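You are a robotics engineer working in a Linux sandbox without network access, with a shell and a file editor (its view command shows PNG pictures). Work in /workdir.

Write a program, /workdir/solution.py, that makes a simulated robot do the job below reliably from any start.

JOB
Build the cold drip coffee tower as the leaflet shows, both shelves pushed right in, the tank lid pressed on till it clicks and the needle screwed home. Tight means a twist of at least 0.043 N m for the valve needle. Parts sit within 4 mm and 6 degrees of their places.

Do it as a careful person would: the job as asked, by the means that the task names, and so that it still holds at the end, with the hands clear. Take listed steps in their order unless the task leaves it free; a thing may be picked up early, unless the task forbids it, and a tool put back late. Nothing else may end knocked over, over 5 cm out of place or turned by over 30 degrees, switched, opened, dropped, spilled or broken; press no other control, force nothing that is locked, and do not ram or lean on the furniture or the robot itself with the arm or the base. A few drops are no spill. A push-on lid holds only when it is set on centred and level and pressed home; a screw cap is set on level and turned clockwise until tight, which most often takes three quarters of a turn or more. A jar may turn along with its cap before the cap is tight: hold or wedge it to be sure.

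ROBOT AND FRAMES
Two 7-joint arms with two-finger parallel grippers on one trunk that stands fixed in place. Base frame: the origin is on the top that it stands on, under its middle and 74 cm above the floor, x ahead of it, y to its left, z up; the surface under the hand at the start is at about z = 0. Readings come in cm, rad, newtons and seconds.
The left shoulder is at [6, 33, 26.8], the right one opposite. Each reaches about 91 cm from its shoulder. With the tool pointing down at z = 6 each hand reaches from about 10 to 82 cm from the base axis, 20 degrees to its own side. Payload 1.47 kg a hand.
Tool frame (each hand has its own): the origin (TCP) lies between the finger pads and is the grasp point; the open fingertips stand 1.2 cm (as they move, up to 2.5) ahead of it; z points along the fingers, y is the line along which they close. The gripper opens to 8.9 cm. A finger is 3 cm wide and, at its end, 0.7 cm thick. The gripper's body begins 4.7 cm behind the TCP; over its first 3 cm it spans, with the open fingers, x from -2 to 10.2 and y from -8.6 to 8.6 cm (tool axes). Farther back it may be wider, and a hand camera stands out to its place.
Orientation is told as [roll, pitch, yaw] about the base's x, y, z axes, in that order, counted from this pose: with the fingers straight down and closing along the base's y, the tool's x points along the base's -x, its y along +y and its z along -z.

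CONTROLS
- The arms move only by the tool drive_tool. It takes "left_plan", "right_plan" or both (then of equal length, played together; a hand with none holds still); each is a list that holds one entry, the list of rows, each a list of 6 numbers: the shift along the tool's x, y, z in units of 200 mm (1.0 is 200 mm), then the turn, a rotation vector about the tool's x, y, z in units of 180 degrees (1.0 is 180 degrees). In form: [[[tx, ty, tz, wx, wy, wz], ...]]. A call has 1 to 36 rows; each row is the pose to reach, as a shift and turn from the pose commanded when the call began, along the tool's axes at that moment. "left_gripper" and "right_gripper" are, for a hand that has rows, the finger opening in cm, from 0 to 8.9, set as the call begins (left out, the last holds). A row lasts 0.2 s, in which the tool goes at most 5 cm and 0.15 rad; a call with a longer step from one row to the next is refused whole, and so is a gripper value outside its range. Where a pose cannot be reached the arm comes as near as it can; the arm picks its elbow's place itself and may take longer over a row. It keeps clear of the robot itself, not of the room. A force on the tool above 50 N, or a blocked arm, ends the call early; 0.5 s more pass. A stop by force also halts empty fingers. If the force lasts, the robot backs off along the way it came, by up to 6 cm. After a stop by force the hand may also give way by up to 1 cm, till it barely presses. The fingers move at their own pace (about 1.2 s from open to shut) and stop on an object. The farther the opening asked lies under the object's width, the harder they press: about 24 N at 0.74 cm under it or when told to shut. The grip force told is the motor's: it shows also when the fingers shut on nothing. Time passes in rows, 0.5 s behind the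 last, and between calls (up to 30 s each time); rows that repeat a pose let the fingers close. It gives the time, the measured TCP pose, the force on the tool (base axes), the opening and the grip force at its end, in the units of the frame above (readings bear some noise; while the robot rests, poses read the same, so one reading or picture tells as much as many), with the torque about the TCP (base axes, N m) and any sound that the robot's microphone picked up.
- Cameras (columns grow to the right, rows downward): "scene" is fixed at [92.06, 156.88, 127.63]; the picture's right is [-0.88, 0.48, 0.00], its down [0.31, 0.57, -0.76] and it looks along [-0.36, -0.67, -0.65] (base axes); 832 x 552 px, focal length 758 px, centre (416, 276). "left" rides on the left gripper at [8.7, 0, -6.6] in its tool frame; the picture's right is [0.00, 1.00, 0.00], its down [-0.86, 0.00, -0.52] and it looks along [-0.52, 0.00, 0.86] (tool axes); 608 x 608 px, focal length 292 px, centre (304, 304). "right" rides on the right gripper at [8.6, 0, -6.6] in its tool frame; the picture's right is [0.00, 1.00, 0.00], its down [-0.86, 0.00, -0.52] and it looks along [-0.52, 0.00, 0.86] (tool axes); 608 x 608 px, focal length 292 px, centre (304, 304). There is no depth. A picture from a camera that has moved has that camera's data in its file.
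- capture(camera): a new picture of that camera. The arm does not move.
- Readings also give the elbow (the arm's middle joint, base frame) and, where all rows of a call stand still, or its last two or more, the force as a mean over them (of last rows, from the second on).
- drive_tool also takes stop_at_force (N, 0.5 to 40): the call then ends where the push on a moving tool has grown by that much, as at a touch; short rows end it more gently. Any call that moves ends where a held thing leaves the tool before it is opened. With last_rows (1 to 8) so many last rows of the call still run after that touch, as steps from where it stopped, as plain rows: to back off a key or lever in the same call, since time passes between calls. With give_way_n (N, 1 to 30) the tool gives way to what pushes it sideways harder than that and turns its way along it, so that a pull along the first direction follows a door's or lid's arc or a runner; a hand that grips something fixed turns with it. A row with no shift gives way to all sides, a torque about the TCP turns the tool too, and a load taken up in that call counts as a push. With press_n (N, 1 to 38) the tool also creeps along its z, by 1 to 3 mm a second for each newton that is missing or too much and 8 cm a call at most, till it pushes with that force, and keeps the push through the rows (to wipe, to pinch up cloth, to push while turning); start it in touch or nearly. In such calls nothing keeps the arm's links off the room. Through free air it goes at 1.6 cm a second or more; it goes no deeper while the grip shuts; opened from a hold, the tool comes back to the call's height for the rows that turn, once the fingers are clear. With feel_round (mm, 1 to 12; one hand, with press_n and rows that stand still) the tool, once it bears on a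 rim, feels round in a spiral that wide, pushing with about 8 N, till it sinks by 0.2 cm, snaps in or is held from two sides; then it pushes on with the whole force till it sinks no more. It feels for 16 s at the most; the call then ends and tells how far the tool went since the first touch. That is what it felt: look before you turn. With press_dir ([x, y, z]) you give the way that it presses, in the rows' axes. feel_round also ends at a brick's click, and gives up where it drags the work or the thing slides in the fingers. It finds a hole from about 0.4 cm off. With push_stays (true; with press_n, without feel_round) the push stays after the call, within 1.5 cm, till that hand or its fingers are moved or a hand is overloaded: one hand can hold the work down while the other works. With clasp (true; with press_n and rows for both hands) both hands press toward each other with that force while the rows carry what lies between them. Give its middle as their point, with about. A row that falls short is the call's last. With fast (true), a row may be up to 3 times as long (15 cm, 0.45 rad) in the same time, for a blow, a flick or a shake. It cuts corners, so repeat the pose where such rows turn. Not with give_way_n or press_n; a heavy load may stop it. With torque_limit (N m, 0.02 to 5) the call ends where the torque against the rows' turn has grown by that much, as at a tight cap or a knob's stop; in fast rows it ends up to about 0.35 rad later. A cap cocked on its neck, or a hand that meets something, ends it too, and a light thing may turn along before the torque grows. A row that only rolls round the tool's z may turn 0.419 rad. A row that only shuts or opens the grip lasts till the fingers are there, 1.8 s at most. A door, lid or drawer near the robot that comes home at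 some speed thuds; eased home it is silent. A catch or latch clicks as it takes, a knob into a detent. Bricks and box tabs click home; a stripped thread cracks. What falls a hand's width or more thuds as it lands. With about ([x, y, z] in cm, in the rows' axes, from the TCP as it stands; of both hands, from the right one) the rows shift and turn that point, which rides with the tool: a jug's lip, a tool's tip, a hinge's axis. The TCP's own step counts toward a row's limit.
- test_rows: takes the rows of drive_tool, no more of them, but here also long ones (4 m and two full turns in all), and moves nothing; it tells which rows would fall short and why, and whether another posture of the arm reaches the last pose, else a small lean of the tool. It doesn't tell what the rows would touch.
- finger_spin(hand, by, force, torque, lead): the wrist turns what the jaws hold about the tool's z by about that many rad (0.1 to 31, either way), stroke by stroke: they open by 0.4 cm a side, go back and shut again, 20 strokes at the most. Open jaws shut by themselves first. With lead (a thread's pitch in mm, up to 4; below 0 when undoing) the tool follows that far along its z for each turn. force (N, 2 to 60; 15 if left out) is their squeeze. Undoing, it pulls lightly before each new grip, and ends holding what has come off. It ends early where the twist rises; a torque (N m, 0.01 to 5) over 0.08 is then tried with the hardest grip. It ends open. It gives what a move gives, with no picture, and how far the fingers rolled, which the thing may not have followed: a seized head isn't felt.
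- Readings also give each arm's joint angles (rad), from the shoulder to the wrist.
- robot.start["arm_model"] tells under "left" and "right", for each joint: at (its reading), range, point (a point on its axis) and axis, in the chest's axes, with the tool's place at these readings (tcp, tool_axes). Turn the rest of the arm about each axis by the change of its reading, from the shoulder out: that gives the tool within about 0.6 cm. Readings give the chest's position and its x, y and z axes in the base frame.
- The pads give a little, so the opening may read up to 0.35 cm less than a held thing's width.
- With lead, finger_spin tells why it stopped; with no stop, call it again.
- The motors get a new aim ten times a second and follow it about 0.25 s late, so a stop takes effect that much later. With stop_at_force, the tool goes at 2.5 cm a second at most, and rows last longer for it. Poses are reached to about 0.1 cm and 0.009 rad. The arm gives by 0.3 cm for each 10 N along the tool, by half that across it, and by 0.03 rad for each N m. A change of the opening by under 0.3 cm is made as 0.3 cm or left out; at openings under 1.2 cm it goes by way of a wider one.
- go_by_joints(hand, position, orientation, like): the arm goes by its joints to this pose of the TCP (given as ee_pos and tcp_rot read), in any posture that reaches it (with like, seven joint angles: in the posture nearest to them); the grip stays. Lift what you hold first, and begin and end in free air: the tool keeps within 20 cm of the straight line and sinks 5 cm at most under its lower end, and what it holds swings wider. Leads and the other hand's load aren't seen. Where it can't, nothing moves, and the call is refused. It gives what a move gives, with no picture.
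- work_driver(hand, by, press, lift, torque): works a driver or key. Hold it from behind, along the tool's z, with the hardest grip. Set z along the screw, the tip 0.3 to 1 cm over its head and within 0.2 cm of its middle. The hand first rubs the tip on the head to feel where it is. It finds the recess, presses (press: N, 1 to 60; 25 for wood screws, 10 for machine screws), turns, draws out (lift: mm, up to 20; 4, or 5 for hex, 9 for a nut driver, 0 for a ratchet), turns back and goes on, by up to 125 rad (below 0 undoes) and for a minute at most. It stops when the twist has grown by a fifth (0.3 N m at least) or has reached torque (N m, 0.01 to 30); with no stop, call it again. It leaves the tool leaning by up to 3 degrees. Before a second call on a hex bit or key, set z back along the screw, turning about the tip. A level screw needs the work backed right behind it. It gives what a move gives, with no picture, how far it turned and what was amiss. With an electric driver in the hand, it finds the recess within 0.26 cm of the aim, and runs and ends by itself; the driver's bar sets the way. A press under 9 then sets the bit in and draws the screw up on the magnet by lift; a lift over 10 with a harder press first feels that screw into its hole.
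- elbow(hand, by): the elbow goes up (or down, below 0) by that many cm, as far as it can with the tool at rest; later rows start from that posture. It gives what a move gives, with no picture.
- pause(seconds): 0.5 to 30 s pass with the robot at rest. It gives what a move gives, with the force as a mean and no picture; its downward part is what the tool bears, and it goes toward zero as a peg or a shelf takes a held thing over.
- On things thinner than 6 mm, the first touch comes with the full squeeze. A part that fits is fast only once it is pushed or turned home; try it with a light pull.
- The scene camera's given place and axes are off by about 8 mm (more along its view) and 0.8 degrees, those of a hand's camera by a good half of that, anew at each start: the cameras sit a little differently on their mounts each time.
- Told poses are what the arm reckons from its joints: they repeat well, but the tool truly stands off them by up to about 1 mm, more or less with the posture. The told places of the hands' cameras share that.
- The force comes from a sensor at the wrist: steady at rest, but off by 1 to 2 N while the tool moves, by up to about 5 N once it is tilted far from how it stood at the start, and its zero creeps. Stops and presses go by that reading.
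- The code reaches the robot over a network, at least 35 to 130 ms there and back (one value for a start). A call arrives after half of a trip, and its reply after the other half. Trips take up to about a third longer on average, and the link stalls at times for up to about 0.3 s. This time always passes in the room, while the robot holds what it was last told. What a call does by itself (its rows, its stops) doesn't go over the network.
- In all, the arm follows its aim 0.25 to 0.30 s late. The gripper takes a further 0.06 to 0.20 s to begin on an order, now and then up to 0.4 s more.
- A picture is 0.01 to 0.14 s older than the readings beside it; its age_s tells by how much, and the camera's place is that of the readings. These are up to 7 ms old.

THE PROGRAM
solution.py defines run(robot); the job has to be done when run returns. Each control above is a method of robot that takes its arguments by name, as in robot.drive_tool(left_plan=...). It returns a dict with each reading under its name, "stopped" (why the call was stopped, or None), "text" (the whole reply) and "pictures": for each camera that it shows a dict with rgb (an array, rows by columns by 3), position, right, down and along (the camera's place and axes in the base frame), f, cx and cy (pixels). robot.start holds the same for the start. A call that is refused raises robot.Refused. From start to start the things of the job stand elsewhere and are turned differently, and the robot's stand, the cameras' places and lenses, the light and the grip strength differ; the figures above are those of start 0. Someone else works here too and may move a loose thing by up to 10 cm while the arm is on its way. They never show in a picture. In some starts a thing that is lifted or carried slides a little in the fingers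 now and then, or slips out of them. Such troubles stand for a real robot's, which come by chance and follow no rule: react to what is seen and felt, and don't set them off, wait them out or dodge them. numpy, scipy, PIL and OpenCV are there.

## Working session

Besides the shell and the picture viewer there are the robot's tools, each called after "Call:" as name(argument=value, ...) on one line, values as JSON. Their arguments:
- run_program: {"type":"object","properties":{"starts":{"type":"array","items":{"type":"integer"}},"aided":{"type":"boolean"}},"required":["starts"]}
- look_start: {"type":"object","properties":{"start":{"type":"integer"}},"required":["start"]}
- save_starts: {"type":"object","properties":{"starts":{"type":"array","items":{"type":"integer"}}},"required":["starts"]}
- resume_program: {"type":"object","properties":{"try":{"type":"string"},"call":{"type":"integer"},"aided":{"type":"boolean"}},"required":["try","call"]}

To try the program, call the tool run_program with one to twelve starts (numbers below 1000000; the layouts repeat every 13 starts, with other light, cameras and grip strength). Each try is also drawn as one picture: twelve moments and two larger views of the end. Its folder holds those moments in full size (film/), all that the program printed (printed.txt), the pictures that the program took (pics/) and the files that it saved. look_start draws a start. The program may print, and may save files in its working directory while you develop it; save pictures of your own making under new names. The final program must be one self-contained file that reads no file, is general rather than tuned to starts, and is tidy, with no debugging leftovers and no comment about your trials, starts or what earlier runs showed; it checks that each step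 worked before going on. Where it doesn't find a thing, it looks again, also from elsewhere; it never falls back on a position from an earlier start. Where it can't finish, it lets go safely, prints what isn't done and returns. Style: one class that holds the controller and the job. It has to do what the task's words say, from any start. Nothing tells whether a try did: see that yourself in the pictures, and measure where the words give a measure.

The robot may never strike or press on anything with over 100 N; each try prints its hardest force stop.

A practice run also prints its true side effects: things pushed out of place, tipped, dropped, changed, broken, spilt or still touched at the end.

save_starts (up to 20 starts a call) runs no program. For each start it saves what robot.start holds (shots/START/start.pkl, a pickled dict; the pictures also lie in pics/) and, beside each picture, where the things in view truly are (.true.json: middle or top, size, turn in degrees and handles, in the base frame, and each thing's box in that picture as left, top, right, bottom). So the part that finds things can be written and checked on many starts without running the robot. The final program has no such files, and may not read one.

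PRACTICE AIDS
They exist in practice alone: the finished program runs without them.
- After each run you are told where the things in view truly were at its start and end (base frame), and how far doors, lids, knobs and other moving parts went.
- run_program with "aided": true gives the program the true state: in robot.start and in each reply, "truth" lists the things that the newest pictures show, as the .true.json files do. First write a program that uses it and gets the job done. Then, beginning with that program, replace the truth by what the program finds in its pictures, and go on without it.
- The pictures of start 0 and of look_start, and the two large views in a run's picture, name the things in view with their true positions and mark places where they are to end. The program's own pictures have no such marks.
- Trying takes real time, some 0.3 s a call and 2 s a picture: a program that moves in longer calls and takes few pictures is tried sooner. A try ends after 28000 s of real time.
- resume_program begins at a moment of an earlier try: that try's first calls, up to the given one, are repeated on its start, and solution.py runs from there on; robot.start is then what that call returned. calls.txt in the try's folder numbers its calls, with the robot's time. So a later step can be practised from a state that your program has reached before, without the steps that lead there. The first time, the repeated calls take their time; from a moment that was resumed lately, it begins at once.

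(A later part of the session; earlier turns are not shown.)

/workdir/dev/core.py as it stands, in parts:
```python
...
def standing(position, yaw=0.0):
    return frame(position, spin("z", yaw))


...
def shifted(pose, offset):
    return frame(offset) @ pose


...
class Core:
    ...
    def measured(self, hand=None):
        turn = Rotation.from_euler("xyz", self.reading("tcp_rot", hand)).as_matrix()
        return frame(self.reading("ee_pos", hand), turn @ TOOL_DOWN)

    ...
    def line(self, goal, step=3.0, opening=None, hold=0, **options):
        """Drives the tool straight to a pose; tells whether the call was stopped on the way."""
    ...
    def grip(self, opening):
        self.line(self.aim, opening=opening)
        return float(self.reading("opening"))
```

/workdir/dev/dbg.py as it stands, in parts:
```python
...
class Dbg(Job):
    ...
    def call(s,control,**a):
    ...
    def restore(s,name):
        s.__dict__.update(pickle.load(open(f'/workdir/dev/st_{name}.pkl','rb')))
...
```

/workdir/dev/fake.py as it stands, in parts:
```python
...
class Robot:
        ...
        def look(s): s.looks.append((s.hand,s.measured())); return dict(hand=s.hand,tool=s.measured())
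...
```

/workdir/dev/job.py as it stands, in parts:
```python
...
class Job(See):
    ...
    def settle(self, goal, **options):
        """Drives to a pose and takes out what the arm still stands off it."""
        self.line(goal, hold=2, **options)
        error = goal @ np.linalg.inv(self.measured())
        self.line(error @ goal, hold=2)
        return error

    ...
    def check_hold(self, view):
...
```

```bash
cd /workdir; cat > /workdir/solution.py <<'E'
import sys
sys.path.insert(0,'/workdir/dev')
from dbg import *
def run(robot):
    s=Dbg(robot); s.restore('collar_held'); s.aims['left']=s.measured(); s.ncall=141
    def tr(): return [f"{t['centre']} t{t['tilt']}" for t in s.call('capture',camera='left')['truth'] if 'collar' in t['name']]
    print(s.grip(0),tr()); s.check_hold(s.look())
    B=standing((30.15,25.68,10.82),np.radians(-16.7)); R=s.aim[:3,:3]
    goal=shifted(s.aim,B[:3,3]-(s.aim@s.hold)[:3,3])
    s.line(shifted(goal,UP*(s.aim[2,3]-goal[2,3])))
    e=s.settle(shifted(goal,UP*1.2))
    for x,y in((0,0),(.12,0),(-.12,0),(0,.15),(0,-.15),(0,.3),(0,-.3),(.22,0),(-.22,0)):
        o=R@(x,y,0); s.line(shifted(e@goal,o+1.2*UP),step=.3)
        st=s.line(shifted(e@goal,o-.3*UP),step=.1,stop_at_force=3); m=s.measured()
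        print(x,y,st,m[2,3].round(2),(m[:3,3]-goal[:3,3])@R,tr())
        s.line(shifted(e@goal,o+1.2*UP),step=.3)
E
```

```text
(no output)
```

Call:
resume_program(try="023_start10", call=149, aided=true)

```text
start 10: the program ran to its end; ended at 317 s after 42 calls; force stops 0; side effects: tower collar is still touched; picture: runs/027_start10/film.png
truly, at the start (base frame, cm): slate base middle [30.2, 25.6, 1.3], turned 163.0 degrees; slotted upright middle [20.9, -2.8, 12.8], turned 71.0 degrees; slotted shelf middle [54.2, 7.5, 0.5], turned 108.0 degrees; slotted upright middle [22.7, 2.4, 12.8], turned 71.0 degrees; slotted shelf middle [39.8, -11.2, 0.5], turned -159.0 degrees; coffee carafe middle [36.0, 41.5, 3.6], turned 146.0 degrees; funnel ring middle [40.8, 6.1, 0.9], turned 56.0 degrees; rubber collar middle [56.2, 24.7, 0.9], turned -144.0 degrees; brew glass middle [25.3, 56.2, 3.1], turned 130.0 degrees; coffee basket middle [49.8, 39.8, 2.0], turned -130.0 degrees; shower plate middle [27.0, 66.9, 1.2], turned 50.0 degrees; drip nozzle middle [41.1, 52.1, 1.2], turned 157.0 degrees; water tank middle [36.3, 64.3, 3.6], turned 109.0 degrees; tank lid middle [53.2, 55.4, 0.8], turned 116.0 degrees; valve needle middle [44.1, 24.5, 0.8], turned -35.0 degrees; parts block middle [22.7, 2.4, 2.3], turned 71.0 degrees
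truly, at the end (base frame, cm): slate base middle [30.2, 25.6, 1.3], turned 163.0 degrees; slotted upright middle [25.2, 27.1, 13.2], turned -17.0 degrees; slotted shelf middle [54.2, 7.5, 0.5], turned 108.0 degrees; slotted upright middle [35.2, 24.1, 13.2], turned -17.0 degrees; slotted shelf middle [29.7, 24.1, 11.1], turned -17.0 degrees; coffee carafe middle [30.3, 25.6, 4.4], turned 99.0 degrees; brew glass middle [25.3, 56.2, 3.1], turned 130.0 degrees; coffee basket middle [49.8, 39.8, 2.0], turned -130.0 degrees; shower plate middle [27.0, 66.9, 1.2], turned 50.0 degrees; drip nozzle middle [41.1, 52.1, 1.2], turned 157.0 degrees; water tank middle [36.3, 64.3, 3.6], turned 109.0 degrees; tank lid middle [53.2, 55.4, 0.8], turned 116.0 degrees; valve needle middle [44.1, 24.5, 0.8], turned -35.0 degrees; parts block middle [22.7, 2.4, 2.3], turned 71.0 degrees
3.2 ['[24.5, 27.4, 29.1] t1']
#144 hold loose collar 0.00 [ 0.  0. -0.] [0. 0. 0.]
#144 hold tight collar 0.00 [ 0.  0. -0.] [0. 0. 0.]
0 0 True 15.28 [ 0.13 -0.03 -0.81] ['[30.3, 25.7, 12.3] t1']
0.12 0 True 15.45 [ 0.25  0.01 -0.98] ['[30.4, 25.6, 12.5] t1']
-0.12 0 True 14.69 [-0.   -0.   -0.22] ['[30.2, 25.7, 11.7] t1']
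0 0.15 True 15.29 [ 0.13  0.17 -0.82] ['[30.2, 25.5, 12.3] t1']
0 -0.15 True 15.32 [ 0.17 -0.13 -0.85] ['[30.4, 25.8, 12.3] t1']
0 0.3 True 15.26 [ 0.15  0.32 -0.79] ['[30.2, 25.3, 12.3] t1']
0 -0.3 True 15.3 [ 0.2  -0.31 -0.83] ['[30.4, 25.9, 12.3] t1']
0.22 0 True 15.44 [ 0.4  -0.02 -0.97] ['[30.6, 25.6, 12.5] t1']
-0.22 0 True 14.67 [-0.05  0.01 -0.21] ['[30.1, 25.7, 11.7] t1']
```

```bash
cd /workdir; ls; ls dev; wc -l dev/*.py; cat dev/core.py
```

```text
dev
pics
runs
shots
solution.py
start0
__pycache__
cal.py
core.py
dbg.py
exp.py
fake.py
fitdev.py
job.py
layouts.pkl
lib.py
mont.py
mounts011.pkl
offline.py
ortho.py
ov.py
see.py
st_basket.pkl
st_basket_held.pkl
st_carafe.pkl
st_collar.pkl
st_collar_held.pkl
st_firstupright.pkl
st_firstupright_held.pkl
st_glass.pkl
st_glass_held.pkl
st_lowershelf.pkl
st_lowershelf_held.pkl
st_nozzle_held.pkl
st_plate.pkl
st_plate_held.pkl
st_ring.pkl
st_ring_held.pkl
st_secondupright.pkl
st_secondupright_held.pkl
st_survey.pkl
st_uppershelf.pkl
st_uppershelf_held.pkl
   26 dev/cal.py
  405 dev/core.py
   45 dev/dbg.py
   73 dev/exp.py
   57 dev/fake.py
   78 dev/fitdev.py
  321 dev/job.py
  105 dev/lib.py
   14 dev/mont.py
   36 dev/offline.py
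   11 dev/ortho.py
   36 dev/ov.py
  345 dev/see.py
 1552 total
import numpy as np
from scipy.spatial import ConvexHull
from scipy.spatial.transform import Rotation

UP = np.array([0.0, 0.0, 1.0])
TOOL_DOWN = np.diag([-1.0, 1.0, -1.0])
HANDS = ("left", "right")
FULL_OPEN = 8.9
JOINT_BOUNDS = np.array([(-3.0, -1.5, -2.2, 0.3, -3.2, -1.7, -3.2), (3.0, 1.9, 2.2, 3.2, 3.2, 3.0, 3.2)])

MAST = np.array([(0, 0, 3, 6.0), (0, 0, 10, 5.0), (-9, 0, 11, 3.5)]
                + [(-1 - 19 * t, 0, 12 + 76 * t, 3.0) for t in np.linspace(0, 1.2, 20)])


class Trouble(Exception):
    """A step did not work out."""


def unit(v):
    v = np.asarray(v, float)
    return v / np.linalg.norm(v, axis=-1, keepdims=True)


def heading(angle):
    return np.array([np.cos(angle), np.sin(angle), 0.0])


def frame(position=(0, 0, 0), rotation=np.eye(3)):
    pose = np.eye(4)
    pose[:3, :3], pose[:3, 3] = rotation, position
    return pose


def spin(axis, angle):
    return Rotation.from_euler(axis, angle).as_matrix()


def standing(position, yaw=0.0):
    return frame(position, spin("z", yaw))


def tool_pose(position, yaw, lean=0.0):
    """Fingers down, the camera toward yaw + pi; a positive lean lifts the camera's side."""
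    return frame(position, spin("z", yaw) @ spin("y", lean) @ TOOL_DOWN)


def shifted(pose, offset):
    return frame(offset) @ pose


def apply(pose, points):
    return np.asarray(points, float) @ pose[:3, :3].T + pose[:3, 3]


def yaw_of(pose):
    return np.arctan2(pose[1, 0], pose[0, 0])


def tip_length(opening):
    """How far the fingertips stand ahead of the TCP."""
    return np.sqrt(5.5 ** 2 - (opening / 2 - 0.9) ** 2) - 3.0


def hand_balls(opening):
    """Spheres (x, y, z, radius) that cover the hand, in the tool frame."""
    half, tip = opening / 2, tip_length(opening)
    side = [(x, half + 0.45, tip - 0.6, 0.6) for x in (-0.95, 0, 0.95)]
    side += [(x, half + 0.75, tip - z, 0.85) for x in (-0.7, 0.7) for z in (1.8, 3.2, 4.6)]
    side += [(0, half + 2.5, tip - 6, 1.2), (0, 4.5 + 0.72 * half, -4.7 - 0.4 * half, 1.2),
             (0, 3, -6.8, 2.5), (0, 2.1, -10, 3.1)]
    middle = [(0, 0, -6.8, 2.5), (0, 0, -13.5, 4.4), (9.1, 0, -7.7, 2.0),
              (6.6, 0, -9.6, 0.9), (4.9, 0, -10.7, 0.9), (-4.2, 0.7, -9.4, 1.5), (-4.2, -0.7, -9.4, 1.5), (-4.2, 0, -11.2, 1.9)]
    return np.array(side + [(x, -y, z, r) for x, y, z, r in side] + middle)


def solid(pose, centre, half, radius=0.0):
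    """A box with half sizes `half`, widened by `radius` in its x-y plane."""
    return np.r_[apply(pose, centre), pose[:3, :3].ravel(), half, radius]


def distance_to(solids, points):
    """Signed distance from each point to the nearest solid."""
    points = np.asarray(points)
    nearest = np.full(points.shape[:-1], 1e3)
    for s in solids:
        d = np.abs((points - s[:3]) @ s[3:12].reshape(3, 3)) - s[12:15]
        flat = (np.hypot(np.maximum(d[..., 0], 0), np.maximum(d[..., 1], 0))
                + np.minimum(np.maximum(d[..., 0], d[..., 1]), 0) - s[15])
        nearest = np.minimum(nearest, np.hypot(np.maximum(flat, 0), np.maximum(d[..., 2], 0))
                             + np.minimum(np.maximum(flat, d[..., 2]), 0))
    return nearest


def ball_gap(a, b):
    """Least gap between two sets of spheres, for each posture."""
    d = np.linalg.norm(a[..., :, None, :3] - b[..., None, :, :3], axis=-1)
    return (d - a[..., :, None, 3] - b[..., None, :, 3]).min(axis=(-1, -2))


class Core:
    def __init__(self, robot):
        self.robot = robot
        self.state = dict(robot.start)
        self.rng = np.random.default_rng(0)
        self.chains = {hand: self.read_chain(hand) for hand in HANDS}
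        self.aims = {hand: self.measured(hand) for hand in HANDS}
        self.hand = "left"
        self.things = {}
        self.held = None
        self.load = np.zeros((0, 4))
        self.free_spots = []
        self.room = None

    # ---- readings ----

    def call(self, control, **arguments):
        reply = getattr(self.robot, control)(**arguments)
        self.state.update(reply)
        return reply

    def reading(self, name, hand=None):
        return np.array(self.state[f"{hand or self.hand}_{name}"], float)

    def measured(self, hand=None):
        turn = Rotation.from_euler("xyz", self.reading("tcp_rot", hand)).as_matrix()
        return frame(self.reading("ee_pos", hand), turn @ TOOL_DOWN)

    @property
    def aim(self):
        return self.aims[self.hand]

    # ---- kinematics ----

    def read_chain(self, hand):
        model = self.state["arm_model"][hand]
        chest = frame(self.state["chest position"], np.transpose(self.state["chest axes"]))
        axes = unit(model["axis"]) @ chest[:3, :3].T
        tool = frame(model["tcp"], Rotation.from_matrix(np.transpose(model["tool_axes"])).as_matrix())
        low, high = np.clip(np.transpose(model["range"]), *JOINT_BOUNDS)
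        return dict(at=np.array(model["at"]), low=low, high=high, axes=axes, tool=chest @ tool,
                    points=apply(chest, model["point"]), side=np.sign(axes[0, 2]),
                    cross=np.cross(np.eye(3), axes[:, None]))

    def forward(self, q, hand=None):
        """Tool poses, joint points and joint axes for an array of postures."""
        chain = self.chains[hand or self.hand]
        change = (np.atleast_2d(q) - chain["at"])[..., None, None]
        cross = chain["cross"]
        turns = np.eye(3) + np.sin(change) * cross + (1 - np.cos(change)) * (cross @ cross)
        pose = np.tile(np.eye(4), (len(turns), 1, 1))
        points, axes = np.zeros((2, len(turns), 7, 3))
        for j in range(7):
            points[:, j] = pose[:, :3, :3] @ chain["points"][j] + pose[:, :3, 3]
            axes[:, j] = pose[:, :3, :3] @ chain["axes"][j]
            pose[:, :3, :3] = pose[:, :3, :3] @ turns[:, j]
            pose[:, :3, 3] = points[:, j] - pose[:, :3, :3] @ chain["points"][j]
        return pose @ chain["tool"], points, axes

    def inverse(self, goals, q, rounds):
        """Moves each posture by least joint motion to its goal; tells which got there."""
        chain = self.chains[self.hand]
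        q = np.array(q, float)
        for _ in range(rounds):
            poses, points, axes = self.forward(q)
            turn = Rotation.from_matrix(goals[:, :3, :3] @ poses[:, :3, :3].transpose(0, 2, 1))
            error = np.c_[(goals[:, :3, 3] - poses[:, :3, 3]) / 25, turn.as_rotvec()]
            levers = np.cross(axes, poses[:, None, :3, 3] - points) / 25
            jacobian = np.concatenate([levers, axes], axis=2)
            normal = jacobian.transpose(0, 2, 1) @ jacobian + 1e-3 * np.eye(6)
            step = (jacobian @ np.linalg.solve(normal, error[..., None]))[..., 0]
            q += step / np.maximum(1, np.abs(step).max(axis=1, keepdims=True) / 0.4)
            q[:, 4::2] = (q[:, 4::2] + np.pi) % (2 * np.pi) - np.pi
            q[:, :4] = np.clip(q[:, :4], chain["low"][:4], chain["high"][:4])
        inside = np.all((q > chain["low"] + 0.07) & (q < chain["high"] - 0.07), axis=1)
        return q, inside & (np.linalg.norm(error, axis=1) < 4e-3)

    def arm_balls(self, q, hand=None):
        """Tool poses, and spheres over the arm: seven up to the upper arm, the elbow, the rest."""
        poses, p, a = self.forward(q, hand)
        side = self.chains[hand or self.hand]["side"]
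        shoulder, upper, elbow, wrist = p[:, 0], p[:, 2] - p[:, 0], p[:, 3], p[:, 4]
        fore, back = -side * a[:, 4], -poses[:, :3, 2]
        balls = [(shoulder - 22 * UP, 5.8), (shoulder - 15 * UP, 5.2), (shoulder - 8 * UP, 5.2),
                 (shoulder, 5.4), (shoulder + 7.5 * side * a[:, 1], 5.4),
                 (shoulder + 0.27 * upper + 6 * side * a[:, 1], 5.4),
                 (shoulder + 0.5 * upper + side * a[:, 1], 5.4), (shoulder + 0.75 * upper, 5.2),
                 (elbow, 5.4), (elbow - 6.5 * side * a[:, 3], 5.4),
                 (wrist + 28 * fore - 4 * side * a[:, 3], 5.4), (wrist + 21 * fore, 5.0),
                 (wrist + 14 * fore, 5.0), (wrist + 7 * fore - 4 * side * a[:, 5], 4.5),
                 (wrist - 5 * side * a[:, 5], 4.8), (wrist + side * a[:, 5], 4.6),
                 (poses[:, :3, 3] + 24.5 * back, 5.0), (poses[:, :3, 3] + 18.5 * back, 4.2)]
        return poses, np.stack([np.c_[c, np.full(len(c), r)] for c, r in balls], axis=1)

    # ---- keeping clear ----

    def obstacles(self, without=()):
        return [s for name, pose in self.things.items() if name not in without
                for s in self.solids_of(name, pose)]

    def carried_balls(self, poses, opening):
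        local = np.vstack([hand_balls(opening), self.load])
        centres = local[:, :3] @ poses[:, :3, :3].transpose(0, 2, 1) + poses[:, None, :3, 3]
        return np.concatenate([centres, np.broadcast_to(local[:, 3:], centres.shape[:2] + (1,))], axis=2)

    def hand_gap(self, poses, opening, near=()):
        """Gap between the hand with its load and all things but those that it works on."""
        balls = self.carried_balls(poses, opening)
        return (distance_to(self.obstacles(near), balls[..., :3]) - balls[..., 3]).min(axis=1)

    def arm_gap(self, q, opening):
        """Gap between the arm and the things, the table, the walls and the rest of the robot."""
        other = HANDS[self.hand == "left"]
        other_pose, other_arm = self.arm_balls(self.reading("joint angles", other), other)
        other_hand = hand_balls(FULL_OPEN)
        fixed = np.vstack([MAST, other_arm[0], np.c_[apply(other_pose[0], other_hand[:, :3]), other_hand[:, 3]]])
        poses, arm = self.arm_balls(q)
        outer = np.concatenate([arm[:, 12:], self.carried_balls(poses, opening)], axis=1)
        links = arm[:, 6:]
        gaps = [(distance_to(self.obstacles(), arm[:, 4:, :3]) - arm[:, 4:, 3]).min(axis=1) - 0.5,
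                (links[..., 2] - links[..., 3]).min(axis=1) - 1,
                ball_gap(links, fixed) - 1, ball_gap(outer, fixed) - 1, ball_gap(outer, arm[:, :8])]
        if self.room is not None:
            beyond = [(balls[..., :2] @ self.room[:, :2].T + self.room[:, 2]).max(axis=(1, 2)) for balls in (arm[:, 7:12], outer)]
            gaps += [2 - beyond[0], 11 - beyond[1]]
        self.why = np.array(gaps)
        return np.min(gaps, axis=0)

    def mark_room(self):
        """The walls are unseen, so the elbows keep to the hull of places that are surely free."""
        spots = [chain["points"][0] + 11 * heading(a) for chain in self.chains.values()
                 for a in np.arange(12) * np.pi / 6]
        spots += [s[:3] + corner * s[12:15] @ s[3:12].reshape(3, 3).T for s in self.obstacles()
                  for corner in np.array([(1, 1, 0), (1, -1, 0), (-1, 1, 0), (-1, -1, 0)])]
        spots += [self.robot.start[f"{hand}_ee_pos"] for hand in HANDS] + [(36, 38, 0), (36, -38, 0)]
        self.free_spots += spots
        self.room = ConvexHull(np.array(self.free_spots)[:, :2]).equations

    def choose(self, routes, opening, near=(), costs=0.0, least=0.3):
        """Picks the best of some routes of tool poses; gives its index and first posture."""
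        routes = np.array(routes)
        gaps = self.hand_gap(routes.reshape(-1, 4, 4), opening, near).reshape(routes.shape[:2]).min(axis=1)
        costs = costs + np.maximum(0, 2.5 - gaps) ** 2
        order = [i for i in np.argsort(costs) if gaps[i] > least]
        if not order:
            raise Trouble("there is no room for the hand")
        index, q = np.zeros(0, int), np.zeros((0, 7))
        for attempt in range(7):
            fresh = self.rng.choice(order[:12 * (attempt + 1)], 300 - len(index))
            index, q = np.r_[index, fresh], np.r_[q, self.guesses(routes[fresh, 0])]
            q, cost = self.postures(routes[index], q, opening)
            cost += costs[index]
            ranked = np.argsort(cost)
            best = ranked[0]
            if cost[best] < (2.5, 4, 6, 12, 12, 12, 50)[attempt] + costs[order[0]]:
                return index[best], q[best]
            kept = np.tile(ranked[:15], 10)
            index, q = index[kept], q[kept] + 0.3 * self.rng.normal(size=(150, 7)) * (np.arange(150) >= 15)[:, None]
        raise Trouble("no free posture reaches there")

    def guesses(self, poses):
        """Random postures, some with the wrist turned over, from which to seek these poses."""
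        chain = self.chains[self.hand]
        toward = poses[:, :2, 3] - chain["points"][0, :2]
        spread = self.rng.choice([0.15, 0.5, 1.0], (len(poses), 1)) * [1, 0.5, 1.3, 0.3, 1.5, 0.5, 0]
        q = [0, 0.1, 0, 1.8, 0, 1.2, 0] + spread * self.rng.normal(size=(len(poses), 7))
        q[:, 0] += chain["side"] * np.arctan2(toward[:, 1], toward[:, 0])
        q[1::4, 4:6] = self.rng.uniform((-3, -1), (3, 0), (len(q[1::4]), 2))
        q[::10] = self.reading("joint angles")
        return q

    def postures(self, routes, guesses, opening):
        """The posture near each guess at which its route begins, and the cost of going on from there."""
        chain, now = self.chains[self.hand], self.reading("joint angles")
        first, good = self.inverse(routes[:, 0], guesses, 30)
        q, cost = first.copy(), np.where(good, 0.0, 1e4)
        for poses in routes.transpose(1, 0, 2, 3):
            alive = np.flatnonzero(cost < 1e4)
            if not len(alive):
                break
            moved, good = self.inverse(poses[alive], q[alive], 6)
            good &= np.abs(moved - q[alive]).max(axis=1) < 1.0
            gap = self.arm_gap(moved, opening)
            slack = np.minimum(moved - chain["low"], chain["high"] - moved).min(axis=1)
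            strain = (0.4 * np.maximum(0, 3.5 - gap) ** 2 + 100 * (gap < 0.8) + 8 * np.maximum(0, 0.4 - slack)
                      + 4 * np.maximum(0, 1.0 - moved[:, 3]) + 0.5 * np.abs(moved[:, [2, 4]]).sum(axis=1)
                      + 4 * np.maximum(0, 0.35 - np.abs(moved[:, 5])) + 2 * (moved[:, 5] < 0))
            cost[alive] = np.where(good, np.maximum(cost[alive], strain), 1e4)
            q[alive] = moved
        return first, cost + 0.15 * np.abs(first - now).sum(axis=1) + (6 if self.held else 4) * (first[:, 5] * now[5] < 0)

    def gaps_along(self, a, b):
        """Tool poses and gaps along the straight way between two postures."""
        q = np.linspace(a, b, int(np.abs(b - a).max() / 0.04) + 2)
        opening = float(self.reading("opening"))
        poses = self.forward(q)[0]
        balls = self.carried_balls(poses, opening)
        return q, poses, np.min([self.arm_gap(q, opening) + 1, self.hand_gap(poses, opening),
                                 (balls[..., 2] - balls[..., 3]).min(axis=1)], axis=0)

    def find_way(self, start, goal, sway):
        """Postures with free straight ways between them, on which the tool tilts by `sway` at most."""
        ends = [min(2.5, 0.8 * self.gaps_along(q, q)[2][0]) for q in (start, goal)]
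        ups = self.forward([start, goal])[0][:, 2, :3]
        sway += np.arccos(min(1, ups[0] @ ups[1])) / 2

        def reach(a, b):
            """How far the straight way from a to b is free."""
            q, poses, gaps = self.gaps_along(a, b)
            need = np.min([np.full(len(q), 2.5)] + [end + 5 * np.abs(q - at).max(axis=1)
                                                   for end, at in zip(ends, (start, goal))], axis=0)
            free = (gaps >= np.where(need > 0, need, need - 1)) & ((poses[:, 2, :3] @ ups.T).max(axis=1) > np.cos(sway))
            return b if free.all() else q[max(0, free.argmin() - 2)]

        def grow(tree, target):
            way = min(tree, key=lambda w: np.abs(w[-1] - target).sum())
            new = reach(way[-1], target)
            if np.abs(new - way[-1]).max() > 0.1 or new is target:
                tree.append(way + [new])
                return tree[-1]
            return None

        if reach(start, goal) is goal:
            return [start, goal]
        trees, spread = ([[start]], [[goal]]), np.linspace(0.15, 1.1, 1200)[:, None]
        targets = start + (goal - start) * np.clip(self.rng.uniform(-0.3, 1.3, (len(spread), 1)), 0, 1)
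        poses = self.forward(targets)[0]
        level = Rotation.from_rotvec(np.cross(poses[:, :3, :3] @ unit(ups.sum(axis=0)), UP))
        poses[::2, :3, :3] = (level.as_matrix() @ poses[:, :3, :3])[::2]
        poses[:, :3, 3] += spread * (self.rng.normal(size=(len(spread), 3)) * [16, 16, 10] + 10 * UP)
        targets, good = self.inverse(poses, targets + 0.6 * spread * self.rng.normal(size=targets.shape), 12)
        for attempt, target in enumerate(targets[good & (self.arm_gap(targets, FULL_OPEN) > 1.5)]):
            mine = grow(trees[attempt % 2], target)
            theirs = mine and grow(trees[1 - attempt % 2], mine[-1])
            if theirs and theirs[-1] is mine[-1]:
                way = theirs + mine[-2::-1] if attempt % 2 else mine + theirs[-2::-1]
                short = [0]
                while short[-1] < len(way) - 1:
                    short.append(next(j for j in range(len(way) - 1, short[-1], -1)
                                      if j == short[-1] + 1 or reach(way[short[-1]], way[j]) is way[j]))
                return [way[j] for j in short]
        return None

    # ---- moving ----

    def travel(self, goal):
        """Goes to a posture by the joints, round all that is known to stand in the way."""
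        now = self.reading("joint angles")
        way = now[5] * goal[5] > 0 and self.find_way(now, goal, 0.3 if self.held else 0.9) or self.find_way(now, goal, 1.9)
        if not way:
            raise Trouble("no free way leads there")
        legs = list(zip(way, way[1:]))
        while legs:
            a, b = legs.pop(0)
            poses = self.forward(np.linspace(a, b, 15))[0]
            path = poses[:, :3, 3]
            stray = path - np.linspace(path[0], path[-1], 15)
            if np.linalg.norm(stray, axis=1).max() > 12 or path[:, 2].min() < path[[0, -1], 2].min() - 3:
                legs[:0] = [(a, (a + b) / 2), ((a + b) / 2, b)]
                continue
            angles = Rotation.from_matrix(poses[-1, :3, :3] @ TOOL_DOWN).as_euler("xyz")
            try:
                reply = self.call("go_by_joints", hand=self.hand, position=path[-1].tolist(),
                                  orientation=angles.tolist(), like=b.tolist())
            except self.robot.Refused as refusal:
                raise Trouble(f"the arm refused a move: {refusal}") from refusal
            self.aims[self.hand] = self.measured() if reply["stopped"] else poses[-1]
            if reply["stopped"]:
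                raise Trouble(f"the arm was stopped on its way: {reply['stopped']}")

    def go(self, routes, opening, near=(), costs=0.0, least=0.3):
        """Goes to the first pose of the best route, and gives that route's index."""
        index, posture = self.choose(routes, opening, near, costs, least)
        self.travel(posture)
        return index

    def line(self, goal, step=3.0, opening=None, hold=0, **options):
        """Drives the tool straight to a pose; tells whether the call was stopped on the way."""
        while True:
            start = self.aim
            change = np.linalg.inv(start) @ goal
            shift, turn = change[:3, 3], Rotation.from_matrix(change[:3, :3]).as_rotvec()
            count = int(max(np.linalg.norm(shift) / step, np.linalg.norm(turn) / min(0.12, step / 10))) + 1
            parts = np.minimum(np.arange(1, min(count + hold, 36) + 1) / count, 1)
            rows = np.outer(parts, np.r_[shift / 20, turn / np.pi])
            arguments = {f"{self.hand}_plan": [rows.tolist()], **options}
            if opening is not None:
                arguments[f"{self.hand}_gripper"] = float(opening)
            reply = self.call("drive_tool", **arguments)
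            done = parts[-1]
            if "short by" in reply["text"]:
                self.aims[self.hand] = self.measured()
                raise Trouble("the tool fell short of its pose")
            if reply["stopped"]:
                if "on the row's line" not in reply["stopped"] or not shift.any():
                    self.aims[self.hand] = self.measured()
                    return True
                got = (np.linalg.inv(start) @ self.measured())[:3, 3]
                done = got @ shift / (shift @ shift)
            self.aims[self.hand] = start @ frame(shift * done, Rotation.from_rotvec(turn * done).as_matrix())
            if reply["stopped"] or done == 1:
                return bool(reply["stopped"])

    def grip(self, opening):
        self.line(self.aim, opening=opening)
        return float(self.reading("opening"))
```

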